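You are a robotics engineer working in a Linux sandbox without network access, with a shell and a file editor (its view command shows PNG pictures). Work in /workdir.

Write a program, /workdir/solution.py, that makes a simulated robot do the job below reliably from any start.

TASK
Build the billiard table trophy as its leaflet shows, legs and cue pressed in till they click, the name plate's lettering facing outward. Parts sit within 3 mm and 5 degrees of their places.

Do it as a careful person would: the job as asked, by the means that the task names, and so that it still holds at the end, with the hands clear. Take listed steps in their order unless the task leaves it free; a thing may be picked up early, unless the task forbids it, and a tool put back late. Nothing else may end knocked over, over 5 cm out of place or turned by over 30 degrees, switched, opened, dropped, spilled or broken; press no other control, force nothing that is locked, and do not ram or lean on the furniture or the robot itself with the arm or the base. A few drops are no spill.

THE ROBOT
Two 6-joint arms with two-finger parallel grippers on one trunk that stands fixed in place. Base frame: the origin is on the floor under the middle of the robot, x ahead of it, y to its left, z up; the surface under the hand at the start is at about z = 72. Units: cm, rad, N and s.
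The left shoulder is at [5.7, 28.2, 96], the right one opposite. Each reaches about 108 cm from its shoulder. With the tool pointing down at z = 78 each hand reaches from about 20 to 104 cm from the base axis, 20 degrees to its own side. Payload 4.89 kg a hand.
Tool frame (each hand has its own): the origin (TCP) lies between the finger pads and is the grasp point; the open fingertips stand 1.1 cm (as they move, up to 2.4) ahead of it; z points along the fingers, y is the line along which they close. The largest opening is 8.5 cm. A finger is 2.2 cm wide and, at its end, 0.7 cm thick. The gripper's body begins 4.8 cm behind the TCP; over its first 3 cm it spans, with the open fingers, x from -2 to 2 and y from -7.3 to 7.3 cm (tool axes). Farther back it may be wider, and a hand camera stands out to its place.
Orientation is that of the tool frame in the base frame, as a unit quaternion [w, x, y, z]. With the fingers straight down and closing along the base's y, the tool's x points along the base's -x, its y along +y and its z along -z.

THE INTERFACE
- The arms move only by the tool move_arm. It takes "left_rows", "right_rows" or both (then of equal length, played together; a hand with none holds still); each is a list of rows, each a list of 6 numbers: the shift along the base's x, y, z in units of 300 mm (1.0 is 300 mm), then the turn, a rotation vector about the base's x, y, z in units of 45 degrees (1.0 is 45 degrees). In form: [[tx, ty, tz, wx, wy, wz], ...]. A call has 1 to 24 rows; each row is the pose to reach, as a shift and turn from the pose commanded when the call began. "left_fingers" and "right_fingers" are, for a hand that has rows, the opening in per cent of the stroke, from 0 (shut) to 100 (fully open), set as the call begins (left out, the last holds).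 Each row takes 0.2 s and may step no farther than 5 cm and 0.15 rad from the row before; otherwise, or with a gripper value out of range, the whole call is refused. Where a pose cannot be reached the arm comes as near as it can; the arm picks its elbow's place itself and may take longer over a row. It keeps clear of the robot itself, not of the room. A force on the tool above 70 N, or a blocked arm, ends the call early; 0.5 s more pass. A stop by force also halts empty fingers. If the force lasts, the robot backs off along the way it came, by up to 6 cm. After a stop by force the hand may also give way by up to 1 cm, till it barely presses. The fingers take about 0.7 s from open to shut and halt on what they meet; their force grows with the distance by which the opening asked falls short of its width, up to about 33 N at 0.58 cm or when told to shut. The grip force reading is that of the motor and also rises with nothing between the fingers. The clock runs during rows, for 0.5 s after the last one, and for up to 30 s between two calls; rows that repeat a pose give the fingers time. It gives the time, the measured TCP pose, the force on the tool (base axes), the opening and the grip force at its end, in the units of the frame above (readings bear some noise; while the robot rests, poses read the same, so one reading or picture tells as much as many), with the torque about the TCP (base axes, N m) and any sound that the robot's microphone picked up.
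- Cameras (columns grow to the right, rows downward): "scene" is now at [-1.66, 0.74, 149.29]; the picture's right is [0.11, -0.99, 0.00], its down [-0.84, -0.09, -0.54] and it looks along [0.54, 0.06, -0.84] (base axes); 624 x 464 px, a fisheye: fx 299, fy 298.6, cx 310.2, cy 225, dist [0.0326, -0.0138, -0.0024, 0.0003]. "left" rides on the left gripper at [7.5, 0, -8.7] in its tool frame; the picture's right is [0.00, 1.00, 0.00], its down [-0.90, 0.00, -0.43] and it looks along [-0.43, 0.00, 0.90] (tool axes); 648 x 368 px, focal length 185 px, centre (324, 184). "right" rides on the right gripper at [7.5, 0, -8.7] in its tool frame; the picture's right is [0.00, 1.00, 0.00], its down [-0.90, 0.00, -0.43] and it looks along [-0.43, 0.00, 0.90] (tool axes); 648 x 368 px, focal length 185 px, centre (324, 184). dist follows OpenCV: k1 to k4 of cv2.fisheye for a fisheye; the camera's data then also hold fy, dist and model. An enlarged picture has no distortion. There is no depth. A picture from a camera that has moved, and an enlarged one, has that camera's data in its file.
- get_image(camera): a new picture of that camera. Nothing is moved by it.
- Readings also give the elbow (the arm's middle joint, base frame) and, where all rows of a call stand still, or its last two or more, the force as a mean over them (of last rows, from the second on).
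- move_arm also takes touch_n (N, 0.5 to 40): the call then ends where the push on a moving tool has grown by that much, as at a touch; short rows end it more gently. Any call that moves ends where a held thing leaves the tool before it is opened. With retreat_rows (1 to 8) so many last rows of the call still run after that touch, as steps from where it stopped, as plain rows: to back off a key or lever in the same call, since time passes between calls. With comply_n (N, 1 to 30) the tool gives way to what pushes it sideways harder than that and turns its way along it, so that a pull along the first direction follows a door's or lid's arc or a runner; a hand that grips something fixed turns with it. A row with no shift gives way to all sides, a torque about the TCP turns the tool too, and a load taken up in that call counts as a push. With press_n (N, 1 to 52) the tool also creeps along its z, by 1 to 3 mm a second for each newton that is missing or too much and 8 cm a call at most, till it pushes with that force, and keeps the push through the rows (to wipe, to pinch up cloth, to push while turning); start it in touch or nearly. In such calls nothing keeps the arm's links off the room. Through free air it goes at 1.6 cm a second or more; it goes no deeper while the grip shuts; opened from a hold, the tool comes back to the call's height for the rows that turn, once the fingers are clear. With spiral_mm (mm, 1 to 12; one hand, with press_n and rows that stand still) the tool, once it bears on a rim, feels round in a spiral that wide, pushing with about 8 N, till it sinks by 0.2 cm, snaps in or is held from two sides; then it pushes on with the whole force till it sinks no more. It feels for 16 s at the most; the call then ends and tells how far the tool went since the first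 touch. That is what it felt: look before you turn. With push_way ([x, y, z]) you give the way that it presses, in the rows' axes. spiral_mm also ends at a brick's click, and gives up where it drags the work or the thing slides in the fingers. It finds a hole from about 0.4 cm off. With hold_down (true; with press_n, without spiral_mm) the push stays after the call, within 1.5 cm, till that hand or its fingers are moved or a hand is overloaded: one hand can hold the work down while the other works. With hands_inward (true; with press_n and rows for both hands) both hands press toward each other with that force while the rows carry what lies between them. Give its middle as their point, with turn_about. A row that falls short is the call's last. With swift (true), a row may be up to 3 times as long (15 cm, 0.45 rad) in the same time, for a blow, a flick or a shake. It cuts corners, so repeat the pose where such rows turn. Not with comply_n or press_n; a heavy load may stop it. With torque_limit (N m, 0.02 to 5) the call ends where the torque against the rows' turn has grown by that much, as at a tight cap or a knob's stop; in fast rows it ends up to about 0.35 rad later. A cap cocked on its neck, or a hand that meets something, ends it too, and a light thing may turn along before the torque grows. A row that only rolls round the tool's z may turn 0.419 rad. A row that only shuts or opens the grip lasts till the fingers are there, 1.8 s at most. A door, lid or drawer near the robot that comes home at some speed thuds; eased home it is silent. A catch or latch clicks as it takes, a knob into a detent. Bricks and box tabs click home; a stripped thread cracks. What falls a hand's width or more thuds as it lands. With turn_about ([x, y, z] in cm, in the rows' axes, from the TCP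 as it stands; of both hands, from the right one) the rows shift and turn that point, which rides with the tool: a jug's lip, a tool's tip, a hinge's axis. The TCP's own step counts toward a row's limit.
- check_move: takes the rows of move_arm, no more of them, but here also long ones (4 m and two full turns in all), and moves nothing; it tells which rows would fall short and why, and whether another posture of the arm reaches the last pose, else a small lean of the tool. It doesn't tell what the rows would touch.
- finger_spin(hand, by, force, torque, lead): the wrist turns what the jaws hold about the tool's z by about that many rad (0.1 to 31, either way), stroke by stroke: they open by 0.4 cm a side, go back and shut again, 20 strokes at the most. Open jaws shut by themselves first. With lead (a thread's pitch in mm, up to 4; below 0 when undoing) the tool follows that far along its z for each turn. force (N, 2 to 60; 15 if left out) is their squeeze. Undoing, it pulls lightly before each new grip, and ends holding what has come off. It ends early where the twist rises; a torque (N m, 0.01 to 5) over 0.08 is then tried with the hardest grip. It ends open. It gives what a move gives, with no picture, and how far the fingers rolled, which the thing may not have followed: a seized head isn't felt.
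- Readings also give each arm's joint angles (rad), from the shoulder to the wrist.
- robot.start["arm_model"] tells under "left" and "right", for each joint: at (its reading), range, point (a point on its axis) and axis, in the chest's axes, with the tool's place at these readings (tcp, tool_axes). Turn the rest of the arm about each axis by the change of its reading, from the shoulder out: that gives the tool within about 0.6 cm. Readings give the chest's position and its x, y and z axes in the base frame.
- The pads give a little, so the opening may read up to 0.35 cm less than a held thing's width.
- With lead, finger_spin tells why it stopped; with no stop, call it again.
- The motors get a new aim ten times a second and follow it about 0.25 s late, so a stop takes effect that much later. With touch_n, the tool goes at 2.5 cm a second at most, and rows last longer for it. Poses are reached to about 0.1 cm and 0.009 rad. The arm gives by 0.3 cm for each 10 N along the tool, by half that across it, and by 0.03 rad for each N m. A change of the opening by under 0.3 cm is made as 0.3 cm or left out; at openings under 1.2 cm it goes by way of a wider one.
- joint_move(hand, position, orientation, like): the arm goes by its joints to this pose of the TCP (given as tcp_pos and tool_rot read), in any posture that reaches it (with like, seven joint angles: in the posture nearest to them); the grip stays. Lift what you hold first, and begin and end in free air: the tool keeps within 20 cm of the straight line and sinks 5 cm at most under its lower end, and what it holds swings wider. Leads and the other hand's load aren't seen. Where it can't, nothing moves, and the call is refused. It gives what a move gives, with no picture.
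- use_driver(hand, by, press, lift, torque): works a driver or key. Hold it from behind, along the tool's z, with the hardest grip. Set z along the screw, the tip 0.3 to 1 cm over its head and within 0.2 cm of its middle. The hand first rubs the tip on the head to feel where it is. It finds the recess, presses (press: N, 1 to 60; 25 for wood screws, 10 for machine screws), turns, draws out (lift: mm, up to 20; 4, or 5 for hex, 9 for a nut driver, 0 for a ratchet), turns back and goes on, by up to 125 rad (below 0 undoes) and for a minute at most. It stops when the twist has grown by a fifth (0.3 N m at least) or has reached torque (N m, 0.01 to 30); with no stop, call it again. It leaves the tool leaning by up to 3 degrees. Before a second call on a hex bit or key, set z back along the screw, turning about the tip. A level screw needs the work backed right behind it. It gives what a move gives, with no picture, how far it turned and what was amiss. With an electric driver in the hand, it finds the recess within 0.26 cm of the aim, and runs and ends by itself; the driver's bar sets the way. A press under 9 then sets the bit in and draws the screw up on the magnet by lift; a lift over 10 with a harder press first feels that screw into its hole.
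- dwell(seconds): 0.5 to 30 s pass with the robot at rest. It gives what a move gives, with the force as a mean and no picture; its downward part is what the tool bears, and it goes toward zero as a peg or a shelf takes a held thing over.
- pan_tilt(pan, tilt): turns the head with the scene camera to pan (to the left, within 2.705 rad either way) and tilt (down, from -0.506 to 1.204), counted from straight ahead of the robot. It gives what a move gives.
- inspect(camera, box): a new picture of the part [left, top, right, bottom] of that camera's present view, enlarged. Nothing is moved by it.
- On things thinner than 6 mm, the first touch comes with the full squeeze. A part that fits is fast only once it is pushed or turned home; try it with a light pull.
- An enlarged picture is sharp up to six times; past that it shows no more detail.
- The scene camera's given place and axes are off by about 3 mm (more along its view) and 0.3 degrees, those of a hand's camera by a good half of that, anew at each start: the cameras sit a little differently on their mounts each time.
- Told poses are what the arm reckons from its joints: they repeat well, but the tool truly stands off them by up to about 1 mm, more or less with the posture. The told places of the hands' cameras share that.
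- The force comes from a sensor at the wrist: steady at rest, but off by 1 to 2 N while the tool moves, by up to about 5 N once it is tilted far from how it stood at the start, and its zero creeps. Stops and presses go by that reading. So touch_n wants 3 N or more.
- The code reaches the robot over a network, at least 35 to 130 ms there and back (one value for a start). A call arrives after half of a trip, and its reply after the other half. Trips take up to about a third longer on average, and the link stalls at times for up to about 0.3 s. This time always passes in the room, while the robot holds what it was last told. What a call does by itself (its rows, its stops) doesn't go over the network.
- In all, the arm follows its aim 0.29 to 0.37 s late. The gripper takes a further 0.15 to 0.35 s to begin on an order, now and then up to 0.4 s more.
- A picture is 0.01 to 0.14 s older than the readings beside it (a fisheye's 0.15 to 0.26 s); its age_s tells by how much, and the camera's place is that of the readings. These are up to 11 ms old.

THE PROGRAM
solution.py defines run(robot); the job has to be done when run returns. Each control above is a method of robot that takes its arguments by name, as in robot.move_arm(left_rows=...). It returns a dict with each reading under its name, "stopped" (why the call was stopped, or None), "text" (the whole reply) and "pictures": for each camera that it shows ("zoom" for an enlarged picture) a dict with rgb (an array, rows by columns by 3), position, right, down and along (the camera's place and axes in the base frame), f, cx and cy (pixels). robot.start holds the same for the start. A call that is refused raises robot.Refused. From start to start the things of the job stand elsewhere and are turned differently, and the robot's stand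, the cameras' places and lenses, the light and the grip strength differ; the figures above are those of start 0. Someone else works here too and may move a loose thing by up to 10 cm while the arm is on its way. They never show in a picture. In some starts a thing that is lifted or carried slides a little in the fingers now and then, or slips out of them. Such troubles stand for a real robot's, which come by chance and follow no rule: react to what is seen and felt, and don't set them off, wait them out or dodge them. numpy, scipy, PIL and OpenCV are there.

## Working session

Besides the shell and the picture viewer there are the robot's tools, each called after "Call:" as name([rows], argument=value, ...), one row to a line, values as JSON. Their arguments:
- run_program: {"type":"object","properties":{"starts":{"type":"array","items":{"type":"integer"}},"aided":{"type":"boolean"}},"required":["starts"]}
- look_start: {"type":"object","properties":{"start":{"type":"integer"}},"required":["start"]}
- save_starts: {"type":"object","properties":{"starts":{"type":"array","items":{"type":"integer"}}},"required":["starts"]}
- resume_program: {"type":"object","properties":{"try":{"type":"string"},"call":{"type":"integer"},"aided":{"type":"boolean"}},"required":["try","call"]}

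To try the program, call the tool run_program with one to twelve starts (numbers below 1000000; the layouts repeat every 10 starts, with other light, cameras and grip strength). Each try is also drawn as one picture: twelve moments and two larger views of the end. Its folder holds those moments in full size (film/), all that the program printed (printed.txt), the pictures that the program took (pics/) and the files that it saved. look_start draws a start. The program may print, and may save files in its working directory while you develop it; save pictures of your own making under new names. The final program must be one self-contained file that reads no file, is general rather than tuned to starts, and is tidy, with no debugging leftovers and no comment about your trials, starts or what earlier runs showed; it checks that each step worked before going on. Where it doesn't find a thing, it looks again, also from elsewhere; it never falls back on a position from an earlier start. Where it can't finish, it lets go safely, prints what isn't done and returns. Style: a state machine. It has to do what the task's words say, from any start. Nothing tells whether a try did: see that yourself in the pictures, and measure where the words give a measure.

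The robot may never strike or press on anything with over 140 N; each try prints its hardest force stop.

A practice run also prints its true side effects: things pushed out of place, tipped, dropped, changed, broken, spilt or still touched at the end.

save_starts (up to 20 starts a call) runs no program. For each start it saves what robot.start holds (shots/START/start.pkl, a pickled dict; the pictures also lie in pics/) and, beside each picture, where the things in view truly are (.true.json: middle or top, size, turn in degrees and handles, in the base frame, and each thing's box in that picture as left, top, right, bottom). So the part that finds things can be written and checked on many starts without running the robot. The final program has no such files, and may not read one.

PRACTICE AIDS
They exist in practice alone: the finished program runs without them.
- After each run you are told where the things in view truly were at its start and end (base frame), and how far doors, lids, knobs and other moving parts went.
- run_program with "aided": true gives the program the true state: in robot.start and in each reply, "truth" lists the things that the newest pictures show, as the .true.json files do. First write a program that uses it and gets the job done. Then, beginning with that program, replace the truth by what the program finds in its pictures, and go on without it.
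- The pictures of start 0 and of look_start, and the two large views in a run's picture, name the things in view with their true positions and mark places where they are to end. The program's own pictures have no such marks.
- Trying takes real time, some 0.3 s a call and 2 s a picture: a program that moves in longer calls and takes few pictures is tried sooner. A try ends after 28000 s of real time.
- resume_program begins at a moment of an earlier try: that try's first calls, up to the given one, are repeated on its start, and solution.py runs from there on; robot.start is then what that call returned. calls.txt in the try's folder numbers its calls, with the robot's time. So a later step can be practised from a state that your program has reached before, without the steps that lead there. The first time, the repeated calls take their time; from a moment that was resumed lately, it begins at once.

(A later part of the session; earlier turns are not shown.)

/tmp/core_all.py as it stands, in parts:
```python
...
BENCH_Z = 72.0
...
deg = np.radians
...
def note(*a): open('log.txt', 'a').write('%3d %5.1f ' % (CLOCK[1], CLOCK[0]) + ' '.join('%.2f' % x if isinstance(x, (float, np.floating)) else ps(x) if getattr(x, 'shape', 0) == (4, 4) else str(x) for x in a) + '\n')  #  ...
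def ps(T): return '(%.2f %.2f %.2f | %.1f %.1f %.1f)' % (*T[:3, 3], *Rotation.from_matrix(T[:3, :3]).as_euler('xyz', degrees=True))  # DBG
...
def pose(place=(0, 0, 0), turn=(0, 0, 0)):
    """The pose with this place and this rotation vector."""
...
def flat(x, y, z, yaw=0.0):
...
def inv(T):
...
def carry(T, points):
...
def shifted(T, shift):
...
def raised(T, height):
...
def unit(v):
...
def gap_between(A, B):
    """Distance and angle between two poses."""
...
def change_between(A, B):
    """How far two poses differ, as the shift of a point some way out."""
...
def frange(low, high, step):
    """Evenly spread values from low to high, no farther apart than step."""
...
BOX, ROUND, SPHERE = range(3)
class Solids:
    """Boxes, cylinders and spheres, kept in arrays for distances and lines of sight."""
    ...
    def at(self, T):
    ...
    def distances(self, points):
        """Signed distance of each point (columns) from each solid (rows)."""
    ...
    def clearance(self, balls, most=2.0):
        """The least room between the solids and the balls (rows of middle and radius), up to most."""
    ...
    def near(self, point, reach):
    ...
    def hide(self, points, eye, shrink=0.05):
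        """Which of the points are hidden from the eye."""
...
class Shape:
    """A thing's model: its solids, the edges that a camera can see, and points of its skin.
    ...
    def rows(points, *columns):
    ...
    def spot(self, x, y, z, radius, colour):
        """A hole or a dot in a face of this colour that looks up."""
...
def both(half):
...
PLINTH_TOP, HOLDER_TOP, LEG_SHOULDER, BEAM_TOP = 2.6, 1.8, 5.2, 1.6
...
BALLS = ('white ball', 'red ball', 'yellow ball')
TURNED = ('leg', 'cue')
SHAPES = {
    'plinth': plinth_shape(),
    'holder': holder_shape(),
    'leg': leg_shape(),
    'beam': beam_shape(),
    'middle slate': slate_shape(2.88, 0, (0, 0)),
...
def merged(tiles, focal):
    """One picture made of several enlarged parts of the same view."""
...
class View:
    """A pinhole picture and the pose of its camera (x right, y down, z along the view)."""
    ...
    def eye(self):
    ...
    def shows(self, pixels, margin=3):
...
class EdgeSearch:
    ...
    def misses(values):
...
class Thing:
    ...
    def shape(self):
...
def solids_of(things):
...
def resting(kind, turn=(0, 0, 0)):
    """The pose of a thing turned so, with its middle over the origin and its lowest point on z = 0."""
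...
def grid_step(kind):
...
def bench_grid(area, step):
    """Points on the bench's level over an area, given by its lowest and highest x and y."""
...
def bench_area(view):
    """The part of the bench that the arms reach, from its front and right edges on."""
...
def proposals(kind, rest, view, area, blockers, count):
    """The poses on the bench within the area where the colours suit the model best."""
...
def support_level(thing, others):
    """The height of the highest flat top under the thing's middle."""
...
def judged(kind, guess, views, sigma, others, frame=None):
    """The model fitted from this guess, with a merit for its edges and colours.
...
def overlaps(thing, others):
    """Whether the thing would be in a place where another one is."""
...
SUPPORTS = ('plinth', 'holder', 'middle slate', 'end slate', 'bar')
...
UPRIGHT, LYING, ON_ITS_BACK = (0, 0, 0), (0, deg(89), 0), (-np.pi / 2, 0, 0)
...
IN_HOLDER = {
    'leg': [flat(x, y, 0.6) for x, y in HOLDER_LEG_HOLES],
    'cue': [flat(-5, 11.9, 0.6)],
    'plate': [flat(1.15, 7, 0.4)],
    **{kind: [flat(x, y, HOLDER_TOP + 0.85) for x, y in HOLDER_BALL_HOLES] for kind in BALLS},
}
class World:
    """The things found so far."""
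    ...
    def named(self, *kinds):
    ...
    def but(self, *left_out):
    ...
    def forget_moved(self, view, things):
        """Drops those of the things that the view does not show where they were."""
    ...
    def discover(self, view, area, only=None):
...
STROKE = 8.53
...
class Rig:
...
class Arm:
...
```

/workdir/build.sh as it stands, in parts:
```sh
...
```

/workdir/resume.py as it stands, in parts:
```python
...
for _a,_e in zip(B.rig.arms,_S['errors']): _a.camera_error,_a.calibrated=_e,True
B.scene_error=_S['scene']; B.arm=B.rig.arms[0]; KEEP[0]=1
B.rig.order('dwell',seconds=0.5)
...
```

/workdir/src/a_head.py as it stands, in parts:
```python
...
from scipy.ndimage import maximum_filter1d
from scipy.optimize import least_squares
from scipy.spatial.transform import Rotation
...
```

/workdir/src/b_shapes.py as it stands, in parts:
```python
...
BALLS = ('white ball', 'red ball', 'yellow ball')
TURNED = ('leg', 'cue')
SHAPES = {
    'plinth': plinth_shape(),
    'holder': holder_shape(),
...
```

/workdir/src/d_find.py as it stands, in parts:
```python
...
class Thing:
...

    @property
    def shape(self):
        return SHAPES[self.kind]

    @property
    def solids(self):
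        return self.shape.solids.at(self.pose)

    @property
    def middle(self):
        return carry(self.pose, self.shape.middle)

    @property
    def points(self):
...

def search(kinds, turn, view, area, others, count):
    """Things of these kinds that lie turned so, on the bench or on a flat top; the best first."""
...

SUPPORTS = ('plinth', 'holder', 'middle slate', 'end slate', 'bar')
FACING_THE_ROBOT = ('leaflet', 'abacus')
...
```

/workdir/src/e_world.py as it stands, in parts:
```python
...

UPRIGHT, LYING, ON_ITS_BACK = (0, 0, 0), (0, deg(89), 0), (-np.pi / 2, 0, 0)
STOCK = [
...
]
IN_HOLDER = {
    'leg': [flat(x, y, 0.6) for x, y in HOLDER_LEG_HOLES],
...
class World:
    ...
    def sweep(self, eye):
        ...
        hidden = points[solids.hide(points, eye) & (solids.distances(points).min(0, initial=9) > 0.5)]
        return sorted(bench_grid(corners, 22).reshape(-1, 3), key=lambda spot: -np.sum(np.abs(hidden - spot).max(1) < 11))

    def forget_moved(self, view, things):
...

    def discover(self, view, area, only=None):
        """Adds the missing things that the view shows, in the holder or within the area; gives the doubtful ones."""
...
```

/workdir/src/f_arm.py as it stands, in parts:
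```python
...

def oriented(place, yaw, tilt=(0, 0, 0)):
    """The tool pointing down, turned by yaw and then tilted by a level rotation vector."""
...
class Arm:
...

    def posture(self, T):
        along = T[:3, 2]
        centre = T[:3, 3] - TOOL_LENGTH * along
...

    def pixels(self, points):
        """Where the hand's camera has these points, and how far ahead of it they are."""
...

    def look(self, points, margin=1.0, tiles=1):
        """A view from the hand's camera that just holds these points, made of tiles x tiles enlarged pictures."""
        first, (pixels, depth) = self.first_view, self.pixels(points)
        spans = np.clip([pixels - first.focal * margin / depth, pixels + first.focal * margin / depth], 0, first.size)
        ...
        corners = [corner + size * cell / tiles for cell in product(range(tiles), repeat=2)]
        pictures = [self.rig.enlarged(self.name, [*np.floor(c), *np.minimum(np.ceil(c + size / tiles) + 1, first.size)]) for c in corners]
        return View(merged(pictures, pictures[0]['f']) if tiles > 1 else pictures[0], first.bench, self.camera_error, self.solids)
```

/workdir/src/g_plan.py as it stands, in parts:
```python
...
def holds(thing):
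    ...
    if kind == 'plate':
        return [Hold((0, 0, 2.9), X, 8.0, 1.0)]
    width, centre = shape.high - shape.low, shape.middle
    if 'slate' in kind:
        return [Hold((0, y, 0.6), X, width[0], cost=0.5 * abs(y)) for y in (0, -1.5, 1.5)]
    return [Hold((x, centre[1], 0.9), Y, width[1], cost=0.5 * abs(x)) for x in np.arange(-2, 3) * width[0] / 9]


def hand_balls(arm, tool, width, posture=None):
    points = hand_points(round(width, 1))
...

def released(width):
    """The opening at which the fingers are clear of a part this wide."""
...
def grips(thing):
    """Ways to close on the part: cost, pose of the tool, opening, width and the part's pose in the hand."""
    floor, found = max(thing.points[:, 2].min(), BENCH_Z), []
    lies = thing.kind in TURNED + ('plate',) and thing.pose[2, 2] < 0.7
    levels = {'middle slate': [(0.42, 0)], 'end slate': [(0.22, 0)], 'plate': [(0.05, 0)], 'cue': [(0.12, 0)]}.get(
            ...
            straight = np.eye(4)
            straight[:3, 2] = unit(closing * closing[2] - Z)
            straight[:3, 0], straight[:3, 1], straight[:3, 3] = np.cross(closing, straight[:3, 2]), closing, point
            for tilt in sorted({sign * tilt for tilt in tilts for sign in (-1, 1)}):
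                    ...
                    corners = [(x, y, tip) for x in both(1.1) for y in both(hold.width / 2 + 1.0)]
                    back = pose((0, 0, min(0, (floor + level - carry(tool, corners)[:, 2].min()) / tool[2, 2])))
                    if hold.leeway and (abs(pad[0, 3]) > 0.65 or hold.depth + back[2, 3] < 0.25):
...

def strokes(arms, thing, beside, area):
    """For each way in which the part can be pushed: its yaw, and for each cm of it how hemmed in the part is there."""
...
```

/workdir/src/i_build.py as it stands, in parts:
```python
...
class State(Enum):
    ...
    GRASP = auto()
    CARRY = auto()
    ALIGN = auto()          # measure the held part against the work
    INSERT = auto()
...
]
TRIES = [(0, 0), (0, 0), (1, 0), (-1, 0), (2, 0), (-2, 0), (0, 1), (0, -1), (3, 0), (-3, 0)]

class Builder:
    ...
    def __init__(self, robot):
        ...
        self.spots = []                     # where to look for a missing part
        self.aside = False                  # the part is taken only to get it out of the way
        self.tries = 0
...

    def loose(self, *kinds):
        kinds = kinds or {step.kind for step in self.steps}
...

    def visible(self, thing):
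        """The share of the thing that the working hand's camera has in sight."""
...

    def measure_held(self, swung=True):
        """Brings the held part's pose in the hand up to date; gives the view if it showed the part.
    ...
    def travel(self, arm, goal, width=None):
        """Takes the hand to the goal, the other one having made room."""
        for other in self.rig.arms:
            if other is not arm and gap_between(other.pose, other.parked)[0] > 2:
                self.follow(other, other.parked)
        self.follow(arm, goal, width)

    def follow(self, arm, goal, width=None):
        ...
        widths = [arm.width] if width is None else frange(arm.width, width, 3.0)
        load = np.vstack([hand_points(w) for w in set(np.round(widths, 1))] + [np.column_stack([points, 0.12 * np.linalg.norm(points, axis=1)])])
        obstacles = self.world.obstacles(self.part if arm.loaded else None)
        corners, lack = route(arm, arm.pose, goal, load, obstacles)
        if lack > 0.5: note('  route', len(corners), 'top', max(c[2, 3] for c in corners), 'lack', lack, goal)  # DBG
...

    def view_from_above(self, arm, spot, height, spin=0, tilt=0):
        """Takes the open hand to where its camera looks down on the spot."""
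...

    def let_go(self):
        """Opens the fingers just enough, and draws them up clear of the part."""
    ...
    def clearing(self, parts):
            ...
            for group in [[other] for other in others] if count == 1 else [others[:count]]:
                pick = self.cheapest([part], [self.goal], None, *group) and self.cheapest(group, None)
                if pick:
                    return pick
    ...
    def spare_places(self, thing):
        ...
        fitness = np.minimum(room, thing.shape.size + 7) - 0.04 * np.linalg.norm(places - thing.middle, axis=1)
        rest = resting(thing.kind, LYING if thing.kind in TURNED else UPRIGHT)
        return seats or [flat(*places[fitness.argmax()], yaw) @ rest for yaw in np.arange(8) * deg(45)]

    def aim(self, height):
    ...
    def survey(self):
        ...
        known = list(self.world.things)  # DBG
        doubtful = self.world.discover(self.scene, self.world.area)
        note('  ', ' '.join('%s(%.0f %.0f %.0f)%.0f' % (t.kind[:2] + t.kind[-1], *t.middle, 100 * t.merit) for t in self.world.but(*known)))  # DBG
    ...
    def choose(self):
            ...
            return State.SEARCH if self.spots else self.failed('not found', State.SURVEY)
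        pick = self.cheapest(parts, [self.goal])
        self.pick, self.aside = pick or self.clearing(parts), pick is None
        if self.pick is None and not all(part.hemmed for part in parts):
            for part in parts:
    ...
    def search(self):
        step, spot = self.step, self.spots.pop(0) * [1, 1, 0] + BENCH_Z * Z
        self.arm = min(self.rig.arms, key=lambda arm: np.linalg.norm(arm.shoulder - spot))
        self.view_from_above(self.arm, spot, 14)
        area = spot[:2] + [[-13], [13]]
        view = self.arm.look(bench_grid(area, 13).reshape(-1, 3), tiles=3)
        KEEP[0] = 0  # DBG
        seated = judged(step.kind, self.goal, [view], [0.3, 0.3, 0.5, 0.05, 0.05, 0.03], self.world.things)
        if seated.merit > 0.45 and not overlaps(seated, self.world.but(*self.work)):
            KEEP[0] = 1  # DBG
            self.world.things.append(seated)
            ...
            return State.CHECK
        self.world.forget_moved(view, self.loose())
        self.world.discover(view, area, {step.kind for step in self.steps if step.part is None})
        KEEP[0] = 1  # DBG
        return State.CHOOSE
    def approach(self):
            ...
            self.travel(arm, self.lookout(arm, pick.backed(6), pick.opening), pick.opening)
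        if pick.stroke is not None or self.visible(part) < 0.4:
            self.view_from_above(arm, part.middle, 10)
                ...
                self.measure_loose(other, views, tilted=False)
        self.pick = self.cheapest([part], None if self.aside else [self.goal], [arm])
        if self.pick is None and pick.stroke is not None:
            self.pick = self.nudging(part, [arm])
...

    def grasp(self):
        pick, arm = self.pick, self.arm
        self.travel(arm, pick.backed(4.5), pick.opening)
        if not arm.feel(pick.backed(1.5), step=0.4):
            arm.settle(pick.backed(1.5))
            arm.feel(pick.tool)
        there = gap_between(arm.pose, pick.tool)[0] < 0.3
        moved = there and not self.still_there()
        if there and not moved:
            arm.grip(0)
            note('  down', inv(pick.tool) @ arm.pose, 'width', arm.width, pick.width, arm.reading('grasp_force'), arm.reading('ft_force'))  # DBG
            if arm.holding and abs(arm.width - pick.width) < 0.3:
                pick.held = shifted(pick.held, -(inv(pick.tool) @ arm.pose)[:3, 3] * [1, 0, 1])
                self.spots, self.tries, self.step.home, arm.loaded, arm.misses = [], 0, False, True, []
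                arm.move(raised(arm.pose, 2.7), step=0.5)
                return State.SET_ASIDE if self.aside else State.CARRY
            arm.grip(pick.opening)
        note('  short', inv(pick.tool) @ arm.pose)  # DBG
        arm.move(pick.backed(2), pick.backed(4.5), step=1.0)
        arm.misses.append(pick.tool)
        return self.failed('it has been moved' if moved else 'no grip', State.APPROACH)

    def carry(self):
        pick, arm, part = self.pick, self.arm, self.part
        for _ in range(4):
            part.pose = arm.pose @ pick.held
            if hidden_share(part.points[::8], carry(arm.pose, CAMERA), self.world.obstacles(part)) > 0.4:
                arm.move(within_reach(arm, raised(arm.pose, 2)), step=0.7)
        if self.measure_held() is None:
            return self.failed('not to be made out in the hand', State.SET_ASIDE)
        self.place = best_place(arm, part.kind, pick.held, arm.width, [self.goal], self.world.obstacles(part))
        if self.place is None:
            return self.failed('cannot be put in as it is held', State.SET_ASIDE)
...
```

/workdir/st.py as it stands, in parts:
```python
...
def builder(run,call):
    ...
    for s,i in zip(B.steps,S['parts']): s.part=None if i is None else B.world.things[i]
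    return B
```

```bash
cd /workdir; cp -r src /tmp/src_021; cat > e5.py <<'E'
from ed import *
sub('a','from scipy.optimize import least_squares','from scipy.optimize import least_squares, linprog')
sub('b',"TURNED = ('leg', 'cue')\n","TURNED = ('leg', 'cue')\nBARS = ('beam', 'short rail', 'long rail')\n")

# ---- finding
sub('d','''    @property
    def points(self):
        return carry(self.pose, self.shape.points)
''','''    @property
    def points(self):
        return carry(self.pose, self.shape.points)

    @property
    def toppled(self):
        """Whether it has to be turned over before it can be put in."""
        return self.pose[2, 1] > 0.7 if self.kind == 'plate' else self.kind in BARS and self.pose[2, 2] < 0.7
''')
between('d','def search(kinds','SUPPORTS = (','''def settled(thing, eye, others):
    """The thing as it lies on what is under it, seen in the same direction from the eye."""
    under = solids_of(others).near(thing.middle, thing.shape.size + 3)
    levels = frange(BENCH_Z, thing.middle[2] + 4, 0.12)
    for _ in range(3):
        points, middle = thing.points[::len(thing.points) // 150 + 1], thing.middle
        columns = (points * [1, 1, 0])[:, None] + (levels - 0.2)[:, None] * Z
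        inside = under.distances(columns.reshape(-1, 3)).min(0, initial=1).reshape(len(points), -1) < -0.19
        floor = np.where(inside, levels, BENCH_Z).max(1)
        x, y, _ = (points - middle).T
        rises = np.column_stack([np.ones(len(x)), y, -x])
        lift, *tilt = linprog([1, 0, 0], -rises, points[:, 2] - floor, bounds=[(None, None), both(0.3), both(0.3)]).x
        toward = eye - middle
        thing = Thing(thing.kind, pose(middle + toward * lift / toward[2], (*tilt, 0)) @ pose(-middle) @ thing.pose)
    return thing


def search(kind, view, area, others, count, fallen):
    """Things of this kind on the bench or on a flat top; with fallen, also turned over or propped on others."""
    tops = sorted({BENCH_Z} | {round(o.points[:, 2].max(), 1) for o in others if o.kind in SUPPORTS})
    tall = solids_of(other for other in others if other.shape.size > 10) + view.blockers
    small = solids_of(other for other in others if other.kind not in SUPPORTS)
    size, lies = SHAPES[kind].size, LIES.get(kind, [UPRIGHT])
    sigma = np.array([1.3, 1.3, 0, 0, 0, 1.5 / size]) * grid_step(kind) + [0, 0, 0.05, 0.003, 0.003, 0]
    bases = [BENCH_Z] + [top for top in tops[-1:] if fallen and top > BENCH_Z + 5]
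    found = []
    for base, turn in product(bases, lies if fallen else lies[:1]):
        for guess in proposals(kind, raised(resting(kind, turn), base - BENCH_Z), view, area, tall, count):
            thing = Thing(kind, guess)
            toward = view.eye - thing.middle
            for top in [top for top in tops if abs(top - base) < 3] if size < 10 else [base]:
                level = Thing(kind, shifted(guess, toward * (top - base) / toward[2]))
                if abs(support_level(level, others) - top) < 0.3 and not overlaps(level, others):
                    found.append(judged(kind, level.pose, [view], sigma, others))
            if fallen and kind not in BALLS and np.mean(small.distances(thing.points).min(0, initial=1) < 0.4) < 0.5:
                propped = settled(thing, view.eye, others)
                if 0.25 < propped.middle[2] - thing.middle[2] < 3.5:
                    found.append(judged(kind, propped.pose, [view], sigma + [0, 0, 0.25, 0.06, 0.06, 0], others))
    return found


''')
between('e',"UPRIGHT, LYING, ON_ITS_BACK",'IN_HOLDER = {','''UPRIGHT = (0, 0, 0)
ROLLS = [(roll, 0, 0) for roll in deg([0, 90, -90, 180])]
LIES = {
    # how a kind may lie; the first way is the usual one
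    'leg': [(0, deg(89), 0)],
    'cue': [(0, deg(92), 0)],
    'plate': [ROLLS[2], UPRIGHT],
    'beam': ROLLS[:2],
    'short rail': ROLLS,
    'long rail': ROLLS,
}
STOCK = [
    # groups of kinds that look alike: how many there are of each, and the least merit to believe in one
    {'plinth': (1, 0.35)},
    {'holder': (1, 0.35)},
    {'leaflet': (2, 0.12)},
    {'score board': (1, 0.18)},
    {'bar': (1, 0.3)},
    {'abacus': (1, 0.2)},
    {'middle slate': (1, 0.35), 'end slate': (2, 0.35)},
    {'beam': (2, 0.4)},
    {'long rail': (2, 0.4)},
    {'short rail': (2, 0.4)},
    {'leg': (4, 0.4)},
    {'cue': (1, 0.4)},
    {'plate': (1, 0.5)},
    {'white ball': (1, 0.45), 'red ball': (1, 0.5), 'yellow ball': (1, 0.55),
     'white bead': (2, 0.55), 'red bead': (2, 0.55), 'yellow bead': (2, 0.55), 'nut': (3, 0.55)},
]
''')
between('e','    def discover(self','','''    def discover(self, view, area, only=None, fallen=None):
        """Adds the missing things that the view shows, in the holder or within the area; gives the doubtful ones.

        The kind named as fallen may lie in any way.
        """
        doubtful = []
        for group in STOCK:
            missing = {kind: count - len(self.named(kind)) for kind, (count, _) in group.items()}
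            kinds = [kind for kind in group if missing[kind] > 0]
            if only and not set(kinds) & set(only):
                continue
            seated = [judged(kind, holder.pose @ seat, [view], [0.2, 0.2, 0.05, 0.01, 0.01, 0.01], self.things)
                      for kind, holder in product(kinds, self.named('holder')) for seat in IN_HOLDER.get(kind, [])]
            found = sum((search(kind, view, area, self.things, 4 * missing[kind] + 16, kind == fallen) for kind in kinds), [])
            for thing in sorted(seated + found, key=lambda thing: -thing.merit - 0.15 * (thing in seated)):
                count, least = group[thing.kind]
                others = self.but(*self.named('holder')) if thing in seated else self.things
                refuted = sum(old.kind == thing.kind and gap_between(old.pose, thing.pose)[0] < 1.5 for old in self.refuted)
                if thing.merit > 0.1 and len(self.named(thing.kind)) < count and not overlaps(thing, others):
                    sure = thing.merit > least - 0.15 * (thing in seated) and refuted < (2 if only else 1)
                    (self.things if sure else doubtful).append(thing)
                    if (only or not sure) and (sure or thing.kind == fallen and len(doubtful) < 5): note('  found' if sure else '  doubt', thing.kind, thing.pose, thing.merit)  # DBG
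        return doubtful


''')
sub('e','''        return sorted(bench_grid(corners, 22).reshape(-1, 3), key=lambda spot: -np.sum(np.abs(hidden - spot).max(1) < 11))
''','''        spots = bench_grid(corners, 22).reshape(-1, 3)
        return sorted(spots, key=lambda spot: -np.sum(np.abs(hidden - spot).max(1) < 11))
''')

# ---- arms
sub('f','''def oriented(place''','''def hand_solids(tool, width):
    return sum((shape.solids for shape in hand_shapes(round(width, 1))), Solids()).at(tool)


def oriented(place''')
sub('f','''    def posture(self, T):
''','''    @property
    def bulk(self):
        """The hand and forearm, as things in the other arm's way."""
        links = self.posture(self.pose).links
        balls = Solids([pose(link[:3]) for link in links], links[:, [3, 3, 3]], [SPHERE] * len(links))
        return hand_solids(self.pose, self.width) + balls

    @property
    def other(self):
        return next(arm for arm in self.rig.arms if arm is not self)

    def posture(self, T):
''')
between('f','    def pixels(self','    def look(self','''    def pixels(self, tool, points):
        """Where the hand's camera has these points, and how far ahead of it they are."""
        seen = carry(inv(tool @ self.mount), points)
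        depth = np.maximum(seen[:, 2:], 3)
        return self.first_view.centre + self.first_view.focal * seen[:, :2] / depth, depth

    def in_sight(self, tool, points, obstacles):
        """Which of the points the hand's camera sees from this pose of the tool."""
        fingers, body, _ = hand_shapes(round(self.width, 1))
        hidden = (obstacles + (fingers.solids + body.solids).at(tool)).hide(points, carry(tool, CAMERA))
        return ~hidden & self.first_view.shows(self.pixels(tool, points)[0])

''')
sub('f','self.first_view, self.pixels(points)','self.first_view, self.pixels(self.pose, points)')
sub('f','''        pictures = [self.rig.enlarged(self.name, [*np.floor(c), *np.minimum(np.ceil(c + size / tiles) + 1, first.size)]) for c in corners]
        return View(merged(pictures, pictures[0]['f']) if tiles > 1 else pictures[0], first.bench, self.camera_error, self.solids)
''','''        boxes = [[*np.floor(c), *np.minimum(np.ceil(c + size / tiles) + 1, first.size)] for c in corners]
        pictures = [self.rig.enlarged(self.name, box) for box in boxes]
        picture = merged(pictures, pictures[0]['f']) if tiles > 1 else pictures[0]
        hands = self.solids + self.other.solids if self.other.loaded else self.solids
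        return View(picture, first.bench, self.camera_error, hands)
''')

# ---- plans
sub('g','''        return [Hold((0, 0, 2.9), X, 8.0, 1.0)]
''','''        return [Hold((0, 0, z), X, 8.0, 1.0) for z in ((2.9, 0.9) if thing.toppled else (2.9,))]
''')
sub('g','''    return [Hold((x, centre[1], 0.9), Y, width[1], cost=0.5 * abs(x)) for x in np.arange(-2, 3) * width[0] / 9]
''','''    if thing.toppled:
        thick = BEAM_TOP if kind == 'beam' else width[2]
        ways = product(both(2 * width[0] / 9), ((Y, width[1]), (Z, thick)))
        return [Hold((x, centre[1], thick / 2), axis, across) for x, (axis, across) in ways]
    return [Hold((x, centre[1], 0.9), Y, width[1], cost=0.5 * abs(x)) for x in np.arange(-2, 3) * width[0] / 9]
''')
sub('g','''    floor, found = max(thing.points[:, 2].min(), BENCH_Z), []
''','''    axes = np.vstack([thing.pose[:3, :3].T, -thing.pose[:3, :3].T])
    up = Z if thing.kind in BALLS + TURNED else axes[axes[:, 2].argmax()]
    floor, found = (thing.points @ up).min() + max(0, BENCH_Z - thing.points[:, 2].min()), []
''')
sub('g','unit(closing * closing[2] - Z)\n            straight','unit(closing * (closing @ up) - up)\n            straight')
sub('g','''(floor + level - carry(tool, corners)[:, 2].min()) / tool[2, 2])))''','''(floor + level - (carry(tool, corners) @ up).min()) / (tool[:3, 2] @ up))))''')
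sub('g','''def strokes(arms''','''def best_handover(giver, thing, held, obstacles):
    """The pose in which a toppled bar is held out, and the other hand's pick, a quarter turn nearer to upright."""
    taker, kind, quarter = giver.other, thing.kind, np.pi / 2
    roll = quarter * np.round(np.arctan2(-held[2, 1], -held[2, 2]) / quarter)
    righted = Thing(kind, raised(resting(kind, (roll - np.sign(roll) * quarter, 0, 0)), BENCH_Z))
    halfway = pose(turn=(roll - np.sign(roll) * quarter / 2, 0, 0)) @ pose(-thing.shape.middle)
    places = product((8, 13, 20, 28), (50, 42, 58), (0, -12, 12), deg([0, 180, -30, 150, 30, 210]))
    poses = [flat(x, y, BENCH_Z + height, yaw) @ halfway for height, x, y, yaw in places]

    def suits(arm, tool, width):
        posture = arm.posture(tool)
        return (tool[1, 2] * arm.side < -0.3 and posture.reached and strain(posture) < 0.5
                and obstacles.clearance(hand_balls(arm, tool, width, posture)) > 1.5)

    poses = [T for T in poses if suits(giver, T @ inv(held), giver.width)
             and obstacles.clearance(Shape.rows(Thing(kind, T).points, [0]), 4) > 3]
    giving = hand_solids(righted.pose @ inv(held), released(giver.width))
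    for cost, tool, opening, width, taken in grips(righted):
        way = [raised(tool, rise) for rise in (0, 2, 4.5)]
        if np.allclose(tool @ taken, righted.pose) and all(giving.clearance(hand_at(T, opening)) > 0.4 for T in way):
            for T in poses:
                if suits(taker, T @ inv(taken), opening):
                    return T @ inv(held), Pick(taker, thing, T @ inv(taken), opening, width, taken, cost)
    return None


def strokes(arms''')
between('g','def hand_balls(','def released','''def hand_at(tool, width):
    points = hand_points(round(width, 1))
    return np.column_stack([carry(tool, points[:, :3]), points[:, 3]])


def hand_balls(arm, tool, width, posture=None):
    return np.vstack([hand_at(tool, width), (posture or arm.posture(tool)).links])


''')

# ---- states
sub('i','''    CARRY = auto()
''','''    TURN_OVER = auto()      # pass a toppled bar to the other hand, a quarter turn further
    CARRY = auto()
''')
sub('i','''        self.aside = False  ''','''        self.vantages = []                  # from where it has been looked for
        self.aside = False  ''')
between('i','    def visible(self','    def measure_held','''    def still_there(self, arm):
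        """Whether the part between the open fingers lies as it did when the grip was planned."""
        part = self.part
        view = arm.look(part.points, 1.5)
        found = judged(part.kind, part.pose, [view], [0.2, 0.2, 0.1, 0.02, 0.02, 0.02], self.world.but(part))
        note('  there', found.merit, found.seen, found.middle - part.middle)  # DBG
        return found.seen < 0.25 or (found.merit > 0.3 and np.linalg.norm(found.middle - part.middle) < 0.5)

''')
between('i','        for other in self.rig.arms:\n            if other is not arm and','        self.follow(arm, goal, width)','''        if not arm.other.loaded and gap_between(arm.other.pose, arm.other.parked)[0] > 2:
            self.follow(arm.other, arm.other.parked)
''')
sub('i','''        load = np.vstack([hand_points(w) for w in set(np.round(widths, 1))] + [np.column_stack([points, 0.12 * np.linalg.norm(points, axis=1)])])
        obstacles = self.world.obstacles(self.part if arm.loaded else None)
''','''        hand = [hand_points(opening) for opening in set(np.round(widths, 1))]
        load = np.vstack(hand + [np.column_stack([points, 0.12 * np.linalg.norm(points, axis=1)])])
        obstacles = self.world.obstacles(self.part if arm.loaded else None) + arm.other.bulk
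''')
between('i','    def view_from_above','    def let_go','''    def overlook(self, arm, spot, height, spin=0, tilt=0):
        """A pose of the open hand in which its camera looks down on the spot."""
        yaw = deg(spin) - arm.posture(oriented(spot, 0)).spin
        return self.lookout(arm, oriented(spot, yaw) @ pose(turn=(0, deg(tilt), 0)) @ pose((-2, 0, -height)), STROKE)

    def view_from_above(self, arm, *where):
        self.travel(arm, self.overlook(arm, *where), STROKE)

    def vantage(self, spot, area):
        """The arm and pose that show the most of the area, above all of what no camera has had in sight."""
        points, obstacles = bench_grid(area, 2.0).reshape(-1, 3) + Z, self.world.obstacles().near(spot, 40)
        weight = (obstacles.distances(points).min(0) > 0.5) * (1 + 4.0 * obstacles.hide(points, self.scene.eye))
        weight *= np.exp(-np.linalg.norm(points - spot, axis=1) / 10)
        for arm, tool in self.vantages:
            weight[arm.in_sight(tool, points, obstacles)] *= 0.3
        options = []
        for arm, spin, tilt in product(self.rig.arms, (0, -70, 70, -140, 140), (0, 25)):
            tool = self.overlook(arm, spot, 14, spin, tilt)
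            share = weight @ arm.in_sight(tool, points, obstacles) / (weight.sum() + 1e-9)
            far = 0.01 * np.linalg.norm(carry(tool, CAMERA) - spot) + 0.003 * abs(spot[1] - arm.shoulder[1])
            options.append((share - far - 0.0004 * abs(spin) - 0.002 * tilt - (not arm.posture(tool).reached), arm, tool))
        return max(options, key=lambda option: option[0])[1:]

    def take(self, pick):
        """Goes in to the part and closes the fingers on it; where that fails, backs off again and tells why."""
        arm = pick.arm
        self.travel(arm, pick.backed(4.5), pick.opening)
        if not arm.feel(pick.backed(1.5), step=0.4):
            arm.settle(pick.backed(1.5))
            arm.feel(pick.tool)
        there = gap_between(arm.pose, pick.tool)[0] < 0.3
        moved = there and not self.still_there(arm)
        if there and not moved:
            arm.grip(0)
            note('  down', inv(pick.tool) @ arm.pose, 'width', arm.width, pick.width, arm.reading('grasp_force'), arm.reading('ft_force'))  # DBG
            if arm.holding and abs(arm.width - pick.width) < 0.3:
                pick.held = shifted(pick.held, -(inv(pick.tool) @ arm.pose)[:3, 3] * [1, 0, 1])
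                self.arm, self.pick, arm.loaded, arm.misses = arm, pick, True, []
                return None
            arm.grip(pick.opening)
        note('  short', inv(pick.tool) @ arm.pose)  # DBG
        arm.move(pick.backed(2), pick.backed(4.5), step=1.0)
        arm.misses.append(pick.tool)
        return 'it has been moved' if moved else 'no grip'

''')
between('i','    def grasp(self)','    def carry(self)','''    def grasp(self):
        trouble = self.take(self.pick)
        if trouble:
            return self.failed(trouble, State.APPROACH)
        self.spots, self.vantages, self.tries, self.step.home = [], [], 0, False
        self.arm.move(raised(self.arm.pose, 2.7), step=0.5)
        if self.part.toppled and self.part.kind in BARS:
            return State.TURN_OVER
        return State.SET_ASIDE if self.aside else State.CARRY

    def turn_over(self):
        giver, part, given = self.arm, self.part, self.pick
        self.measure_held()
        plan = best_handover(giver, part, given.held, self.world.obstacles(part))
        if plan is None:
            return self.failed('cannot be passed on as it is held', State.SET_ASIDE)
        held_out, pick = plan
        note('  handover', held_out, pick.tool, pick.cost)  # DBG
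        self.travel(giver, held_out)
        self.measure_held()
        pick.tool, given.tool = part.pose @ inv(pick.held), giver.pose
        trouble = self.take(pick)
        if trouble:
            return self.failed(trouble, State.SET_ASIDE)
        giver.loaded = False
        giver.grip(released(giver.width))
        giver.move(given.backed(5), step=0.6)
        self.follow(giver, giver.parked)
        self.aside = part.kind != self.step.kind or abs(pick.held[1, 2]) > 0.7
        return State.SET_ASIDE if self.aside else State.CARRY

''')
sub('i','if pick.stroke is not None or self.visible(part) < 0.4:','if pick.stroke is not None or arm.in_sight(arm.pose, part.points[::8], self.world.obstacles(part)).mean() < 0.4:')
sub('i','''        self.arm = min(self.rig.arms, key=lambda arm: np.linalg.norm(arm.shoulder - spot))
        self.view_from_above(self.arm, spot, 14)
        area = spot[:2] + [[-13], [13]]
''','''        area = spot[:2] + [[-13], [13]]
        self.arm, tool = self.vantage(spot, area)
        self.vantages.append((self.arm, tool))
        note('  vantage', spot, self.arm.name, tool)  # DBG
        self.travel(self.arm, tool, STROKE)
''')
sub('i','''        self.world.forget_moved(view, self.loose())
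        self.world.discover(view, area, {step.kind for step in self.steps if step.part is None})
''','''        wanted = {step.kind for step in self.steps if step.part is None}
        alike = next(group for group in STOCK if step.kind in group)
        self.world.forget_moved(view, self.loose(*wanted, *alike))
        self.world.discover(view, area, wanted, (self.part or step).kind)
''')
sub('i','''self.world.discover(self.scene, self.world.area)''','''self.world.discover(self.scene, self.world.area, fallen=self.part and self.part.kind)''')
sub('i','''                pick = self.cheapest([part], [self.goal], None, *group) and self.cheapest(group, None)
''','''                pick = self.cheapest([part], None if part.toppled else [self.goal], None, *group) and self.cheapest(group, None)
''')
sub('i','''        pick = self.cheapest(parts, [self.goal])
        self.pick, self.aside = pick or self.clearing(parts), pick is None
''','''        toppled = [part for part in parts if part.toppled]
        pick = self.cheapest([part for part in parts if part not in toppled], [self.goal])
        self.pick, self.aside = pick or self.cheapest(toppled, None) or self.clearing(parts), pick is None
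''')
sub('i','''        self.pick = self.cheapest([part], None if self.aside else [self.goal], [arm])
''','''        self.aside = self.aside or part.toppled
        self.pick = self.cheapest([part], None if self.aside else [self.goal], [arm])
''')
sub('i','''        rest = resting(thing.kind, LYING if thing.kind in TURNED else UPRIGHT)
        return seats or [flat(*places[fitness.argmax()], yaw) @ rest for yaw in np.arange(8) * deg(45)]
''','''        turns = ROLLS if thing.kind in BARS else LEANING_BACK if thing.kind == 'plate' else LIES.get(thing.kind, [UPRIGHT])
        rests = [resting(thing.kind, turn) for turn in turns]
        return seats or [flat(*places[fitness.argmax()], yaw) @ rest for rest in rests for yaw in np.arange(8) * deg(45)]
''')
sub('i','''TRIES = [''','''LEANING_BACK = [(deg(-14), 0, 0), (deg(-166), 0, 0)]        # a plate let go so comes to lie with its lettering up
TRIES = [''')
E
PYTHONPATH=. python3 e5.py && ./build.sh; grep -n "def core" -A12 devlib.py; sed -n 1,40p t23.py
```

```text
2349 solution.py
45:def core(*names):
46-    import types,sys
47-    m=types.ModuleType('core'); sys.modules['core']=m
48-    src=''.join(open(f).read() for f in sorted(glob.glob('/workdir/src/*.py')))
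49-    open('/tmp/core_all.py','w').write(src)
50-    exec(compile(src,'/tmp/core_all.py','exec'),m.__dict__)
51-    return m
52-def overlay(C,view,items,scale=2,crop=None,gamma=0.7):
53-    """items: list of (shape, pose[, blockers])"""
54-    im=(255*(np.clip(view.image,0,255)/255.)**gamma).astype(np.uint8)
55-    im=cv2.resize(im,None,fx=scale,fy=scale,interpolation=cv2.INTER_CUBIC); allp=[]
56-    for it in items:
57-        p=C.EdgeSearch.gather(it[0],it[1],view,it[2] if len(it)>2 else C.Solids(),np.eye(4))
from t21 import *
for run,call in [a.split(':') for a in sys.argv[1:]]:
    B=builder(run,int(call)); B.failed=lambda why,state:state
    t0=time.time()
    for i in range(3):
        st=B.choose()
        if st is not C.State.CHOOSE: break
    p=B.pick
    print(run,st,B.aside,'%.1fs'%(time.time()-t0), p and (p.arm.name,p.thing.kind,p.thing.hemmed,C.ps(p.tool),round(p.cost,1),p.opening,p.stroke))
```

```bash
cd /workdir; cat > e6.py <<'E'
from ed import *
sub('e','only=None, fallen=None','only=None, fallen=()')
sub('e','The kind named as fallen may lie in any way.','The kinds named as fallen may lie in any way.')
sub('e','kind == fallen)','kind in fallen)')
sub('e','thing.kind == fallen and','thing.kind in fallen and')
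sub('e','gap_between(old.pose, thing.pose)[0] < 1.5','change_between(old.pose, thing.pose) < 2.5')
sub('i','fallen=self.part and self.part.kind','fallen=self.fallen')
sub('i','wanted, (self.part or step).kind)','wanted, self.fallen)')
sub('i','''    def loose(self''','''    @property
    def fallen(self):
        """The kinds that may have been dropped or knocked over."""
        return {self.part.kind, (self.step or self.part).kind} if self.part else ()

    def loose(self''')
E
PYTHONPATH=. python3 e6.py; sed -i 's/^B.scene_error=/B.scene=__import__("types").SimpleNamespace(eye=np.array([-1.,0,149])); B.scene_error=/' resume.py; sed -i 's/^    return B/    B.scene=types.SimpleNamespace(eye=np.array([-1.,0,149])); return B/' st.py
cat > t26.py <<'E'
# survey regression: new discover vs the logged result
import sys,re,time
from dbg import *
for d in sorted(glob.glob('runs/0*'))[int(sys.argv[1])::2]:
    if not os.path.exists(d+'/log.txt'): continue
    L=[l for l in open(d+'/log.txt') if ' plh(' in l]
    if not L or int(L[0].split()[0])!=11: continue
    old=[(k,np.array([float(x),float(y)]),int(m)) for k,x,y,z,m in re.findall(r'(\w+)\((-?\d+) (-?\d+) (\d+)\)(\d+)',L[0])]
    t0=time.time(); v=survey(d); W=C.World(); W.area=C.bench_area(v); W.discover(v,W.area)
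    new=[(t.kind[:2]+t.kind[-1],t.middle[:2],int(100*t.merit)) for t in W.things]
    diff=lambda A,B:[(k,tuple(np.rint(p).astype(int).tolist()),m) for k,p,m in A if not any(k==j and np.linalg.norm(p-q)<1.5 for j,q,_ in B)]
    print(d[5:],'%.0fs'%(time.time()-t0),'lost',diff(old,new),'new',diff(new,old),flush=True)
E
(python3 t26.py 0 > /tmp/a.txt 2>&1 &  python3 t26.py 1 > /tmp/b.txt 2>&1; wait); cat /tmp/a.txt /tmp/b.txt | sort
```

```text
                                 ~~~~~~~^^^^^
                      ~~~~~~^^^
           ~~^^^^^^^^^^^^^^^^^^^^^^^^^^
    return C.View(C.merged([load(picfile(r,i)) for i in ids],1400),C.bench_colour(load(d+'/pics/000_scene.png')['rgb']))
    return fs[ids.index(call)-len(ids)]
    t0=time.time(); v=survey(d); W=C.World(); W.area=C.bench_area(v); W.discover(v,W.area)
  File "/workdir/dbg.py", line 16, in picfile
  File "/workdir/dbg.py", line 36, in survey
  File "/workdir/t26.py", line 9, in <module>
010_start0 47s lost [('yed', (61, 47), 78)] new []
012_start3 49s lost [] new []
016_start0 47s lost [] new []
016_start1 55s lost [] new []
016_start2 52s lost [] new []
016_start4 50s lost [] new []
017_start6 47s lost [] new []
017_start8 46s lost [] new []
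018_start6 34s lost [] new []
018_start9 30s lost [] new []
020_start10 34s lost [('whl', (75, 29), 32)] new [('leg', (64, 44), 40), ('whl', (57, 19), 55)]
020_start14 31s lost [] new []
020_start16 35s lost [] new []
020_start18 33s lost [] new []
021_start20 33s lost [] new [('leg', (65, 43), 71)]
021_start22 40s lost [] new []
021_start24 31s lost [('nut', (92, 2), 62), ('yel', (86, 23), 57)] new [('ple', (85, 22), 80), ('yel', (91, 2), 80)]
IndexError: list index out of range
Traceback (most recent call last):
```

```bash
cd /workdir; sed -i 's/^    t0=time.time(); v=survey(d); W/    try: v=survey(d)\n    except Exception: continue\n    t0=time.time(); W/' t26.py; cat /tmp/a.txt | cut -c1-30 | head -3; cat > t27.py <<'E'
"""t27.py RUN statecall first_tile kind : discover on a recorded search view"""
import sys,time
from dbg import *
import st
C=st.C
def search_view(r,first,B,arm=None):
    tiles=[load(picfile(r,i)) for i in range(first,first+9)]
    S=pickle.load(open(sorted(glob.glob(rundir(r)+'/state*.pkl'))[-1],'rb'))
    k=arm if arm is not None else 0
    return C.View(C.merged(tiles,tiles[0]['f']),S['views'][k],S['errors'][k])
if __name__=='__main__':
    r,call,first,kind,arm=sys.argv[1],int(sys.argv[2]),int(sys.argv[3]),sys.argv[4],int(sys.argv[5])
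    B=st.builder(r,call); v=search_view(r,first,B,arm); spot=np.array(list(map(float,sys.argv[6:8])))
    C.note=lambda *a: print(*[C.ps(x) if getattr(x,'shape',0)==(4,4) else x for x in a])
    t0=time.time(); B.world.discover(v,spot+[[-13],[13]],{kind},{kind}); print(time.time()-t0)
E
(python3 t26.py $(grep -q Traceback /tmp/a.txt && echo 0 || echo 1) > /tmp/c.txt 2>&1 & ); python3 t27.py 021_start21 324 316 beam 1 50 -3; python3 - <<'E'
from dbg import *
import st,time
C=st.C
C.note=lambda *a: print(*[C.ps(x) if getattr(x,'shape',0)==(4,4) else x for x in a])
B=st.builder('021_start21',324); v=survey('021_start21',1); v=C.View(dict(rgb=v.image,position=v.eye,right=v.camera[:3,0],down=v.camera[:3,1],along=v.camera[:3,2],f=1400,cx=v.centre[0]+.5,cy=v.centre[1]+.5),v.bench)
t0=time.time(); B.world.discover(v,B.world.area,{'beam'},{'beam'}); print(time.time()-t0)
E
```

```text
016_start1 55s lost [] new []
016_start4 50s lost [] new []
017_start6 47s lost [] new []
  found beam (50.87 -3.38 72.87 | 89.8 -0.0 104.4) 0.8065712953857914
6.603331089019775
  found beam (50.76 -3.48 72.95 | 90.0 0.1 104.4) 0.8798357305125524
6.240156412124634
```

```bash
cd /workdir; cat > t28.py <<'E'
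import st,time,numpy as np
C=st.C; C.note=lambda *a:None
rng=np.random.default_rng(0)
for kind in C.BARS:
  for roll in C.ROLLS[1:2 if kind=='beam' else 4]:
    for k in range(2):
        B=st.builder('021_start21',324); B.failed=lambda why,state:state
        t=C.Thing(kind,C.flat(rng.uniform(42,52),rng.uniform(-15,15),72,rng.uniform(-3,3))@C.resting(kind,roll),0.8,1,True); B.world.things.append(t)
        t0=time.time(); p=B.cheapest([t],None); t1=time.time()
        if p is None: print(kind,roll,'no pick'); continue
        p.arm.rig.reading=dict(p.arm.rig.reading); p.arm.rig.reading[p.arm.name+'_gripper_width']=p.width
        h=C.best_handover(p.arm,t,p.held,B.world.obstacles(t))
        print(kind,round(np.degrees(roll[0])),p.arm.name,C.ps(C.inv(p.held)),'%.1f'%p.cost,'%.1fs %.1fs'%(t1-t0,time.time()-t1), h and (C.ps(h[0]),C.ps(h[1].tool),C.ps(C.inv(h[1].held)),round(h[1].cost,1)))
E
python3 t28.py; cat /tmp/c.txt
```

```text
beam 90 right (3.99 1.80 0.80 | 90.0 0.0 0.0) 0.4 0.1s 0.1s ('(45.52 0.22 80.49 | 135.0 0.0 150.0)', '(50.28 0.48 80.56 | 135.0 0.0 -30.0)', '(0.00 0.00 2.69 | 180.0 0.0 180.0)', np.float64(0.0))
beam 90 left (3.99 1.80 0.80 | 90.0 0.0 0.0) 0.3 0.0s 0.1s ('(54.48 -0.22 80.49 | 135.0 0.0 -30.0)', '(49.72 -0.48 80.56 | 135.0 0.0 150.0)', '(0.00 0.00 2.69 | 180.0 0.0 180.0)', np.float64(0.0))
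short rail 90 left (2.35 1.92 0.70 | -90.0 0.0 180.0) 0.4 0.1s 0.1s ('(52.35 1.22 81.22 | -135.0 0.0 -180.0)', '(48.56 -1.53 81.53 | 134.4 8.5 171.5)', '(-1.44 0.20 2.86 | 180.0 12.0 180.0)', np.float64(1.1))
short rail 90 left (-2.35 1.92 0.70 | 90.0 0.0 0.0) 0.4 0.0s 0.1s ('(48.57 2.23 81.22 | 135.0 0.0 -30.0)', '(50.32 -1.80 81.40 | 135.0 0.0 150.0)', '(1.18 0.20 2.69 | 180.0 0.0 180.0)', np.float64(0.6))
short rail -90 right (-2.35 -1.52 0.70 | -90.0 0.0 0.0) 0.2 0.0s 0.1s ('(47.36 0.12 81.22 | -135.0 0.0 -30.0)', '(52.01 0.60 81.53 | -134.4 -8.5 141.5)', '(1.44 0.20 2.86 | 180.0 -12.0 180.0)', np.float64(1.1))
short rail -90 left (2.35 -1.52 0.70 | 90.0 0.0 180.0) 0.3 0.0s 0.1s ('(48.57 2.23 81.22 | 135.0 0.0 -30.0)', '(50.32 -1.80 81.40 | -135.0 0.0 -30.0)', '(-1.18 0.20 2.69 | 180.0 0.0 180.0)', np.float64(0.6))
short rail 180 right (2.35 0.20 -1.29 | -0.0 0.0 0.0) 0.5 0.0s 0.1s ('(51.33 -2.39 81.40 | -135.0 0.0 -30.0)', '(48.57 2.23 81.22 | -135.0 0.0 150.0)', '(-2.35 -1.52 0.70 | 90.0 0.0 180.0)', 0.0)
short rail 180 left (2.35 0.20 -1.29 | 0.0 0.0 180.0) 0.4 0.0s 0.1s ('(48.67 2.39 81.40 | 135.0 0.0 -30.0)', '(51.43 -2.23 81.22 | -135.0 0.0 -30.0)', '(-2.35 -1.52 0.70 | 90.0 0.0 180.0)', 0.0)
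long rail 90 right (-4.00 1.82 0.70 | 90.0 0.0 0.0) 0.5 0.1s 0.1s ('(52.89 -2.99 81.14 | 135.0 0.0 150.0)', '(50.70 1.21 81.40 | 135.0 0.0 -30.0)', '(0.00 0.20 2.68 | 180.0 0.0 180.0)', np.float64(0.0))
long rail 90 left (4.00 1.82 0.70 | -90.0 0.0 -180.0) 0.4 0.0s 0.1s ('(54.00 1.14 81.14 | -135.0 0.0 -180.0)', '(50.00 -1.40 81.40 | 135.0 0.0 180.0)', '(0.00 0.20 2.68 | 180.0 0.0 180.0)', np.float64(0.0))
long rail -90 right (4.00 -1.42 0.70 | -90.0 0.0 0.0) 0.4 0.0s 0.1s ('(52.89 -2.99 81.14 | -135.0 0.0 -30.0)', '(50.70 1.21 81.40 | -135.0 0.0 150.0)', '(0.00 0.20 2.68 | 180.0 0.0 180.0)', np.float64(0.0))
long rail -90 left (-4.00 -1.42 0.70 | -90.0 0.0 0.0) 0.5 0.0s 0.1s ('(54.03 -1.01 81.14 | -135.0 0.0 150.0)', '(49.30 -1.21 81.40 | -135.0 0.0 -30.0)', '(0.00 0.20 2.68 | 180.0 0.0 180.0)', np.float64(0.0))
long rail 180 left (4.00 0.20 -1.28 | 0.0 0.0 0.0) 0.3 0.0s 0.1s ('(47.24 3.21 81.40 | -135.0 0.0 150.0)', '(52.89 -2.99 81.14 | -135.0 0.0 -30.0)', '(-4.00 -1.42 0.70 | 90.0 0.0 180.0)', 0.0)
long rail 180 left (-4.00 0.20 -1.28 | 0.0 0.0 0.0) 0.4 0.0s 0.1s ('(54.16 -0.79 81.40 | -135.0 0.0 150.0)', '(45.97 1.01 81.14 | -135.0 0.0 -30.0)', '(4.00 -1.42 0.70 | 90.0 0.0 180.0)', 0.0)
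```

```bash
cd /workdir; echo "B.part=Thing(B.step.kind,np.eye(4))" > faults/fallen.py; echo "021_start21 324 1 fallen" > resume.txt; ./build.sh; cat /tmp/c.txt
```

```text
2354 solution.py
010_start0 37s lost [('yed', (61, 47), 78)] new []
```

Call:
resume_program(try="021_start21", call=324)

```text
start 21: the program ran to its end; ended at 591 s after 55 calls; force stops 0; side effects: none; picture: runs/022_start21/film.png
truly, at the start (base frame, cm): marble trophy plinth middle [67.2, 4.8, 73.3], turned -93.0 degrees; pinned trophy beam middle [47.7, -2.8, 73.9], turned 87.0 degrees; end slate middle [83.9, 14.9, 72.4], turned -101.0 degrees; short cushion rail middle [89.2, -22.3, 72.7], turned 173.0 degrees; long cushion rail middle [70.7, -19.4, 72.7], turned -99.0 degrees; pinned trophy beam middle [60.8, -21.0, 73.9], turned 114.0 degrees; end slate middle [86.0, -7.8, 72.4], turned -81.0 degrees; short cushion rail middle [82.1, -21.8, 72.7], turned -171.0 degrees; long cushion rail middle [75.9, -19.5, 72.7], turned -90.0 degrees; middle slate middle [85.6, 2.6, 72.4], turned -86.0 degrees; white trophy ball middle [79.1, 3.6, 73.1], turned 110.0 degrees; red trophy ball middle [60.0, 20.3, 73.1], turned 163.0 degrees; yellow trophy ball middle [77.5, 35.0, 74.9], turned 6.0 degrees; brass name plate middle [79.8, 27.5, 74.3], turned -90.0 degrees; turned trophy leg middle [89.7, 21.7, 73.1], turned -90.0 degrees; turned trophy leg middle [91.7, 32.1, 73.1], turned -71.0 degrees
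truly, at the end (base frame, cm): marble trophy plinth middle [67.2, 4.8, 73.3], turned -93.0 degrees; pinned trophy beam middle [64.2, 5.0, 80.5], turned -93.0 degrees; end slate middle [83.9, 14.9, 72.4], turned -101.0 degrees; short cushion rail middle [89.2, -22.3, 72.7], turned 173.0 degrees; long cushion rail middle [70.7, -19.4, 72.7], turned -99.0 degrees; pinned trophy beam middle [73.0, 4.5, 80.5], turned -92.0 degrees; end slate middle [86.0, -7.8, 72.4], turned -81.0 degrees; short cushion rail middle [82.1, -21.8, 72.7], turned -171.0 degrees; long cushion rail middle [75.9, -19.5, 72.7], turned -90.0 degrees; middle slate middle [85.6, 2.6, 72.4], turned -86.0 degrees; white trophy ball middle [79.1, 3.6, 73.1], turned 110.0 degrees; red trophy ball middle [60.0, 20.3, 73.1], turned 163.0 degrees; yellow trophy ball middle [77.5, 35.0, 74.9], turned 6.0 degrees; brass name plate middle [79.8, 27.5, 74.3], turned -90.0 degrees; turned trophy leg middle [64.5, 11.6, 76.5], turned 170.0 degrees; turned trophy leg middle [63.9, -1.6, 76.5], turned 156.0 degrees
front beam: not found
front beam: the beam has to be moved first
Not done: left slate, right slate, middle slate, left rail, right rail, rear rail, front rail, white ball, red ball, yellow ball, cue, name plate
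```

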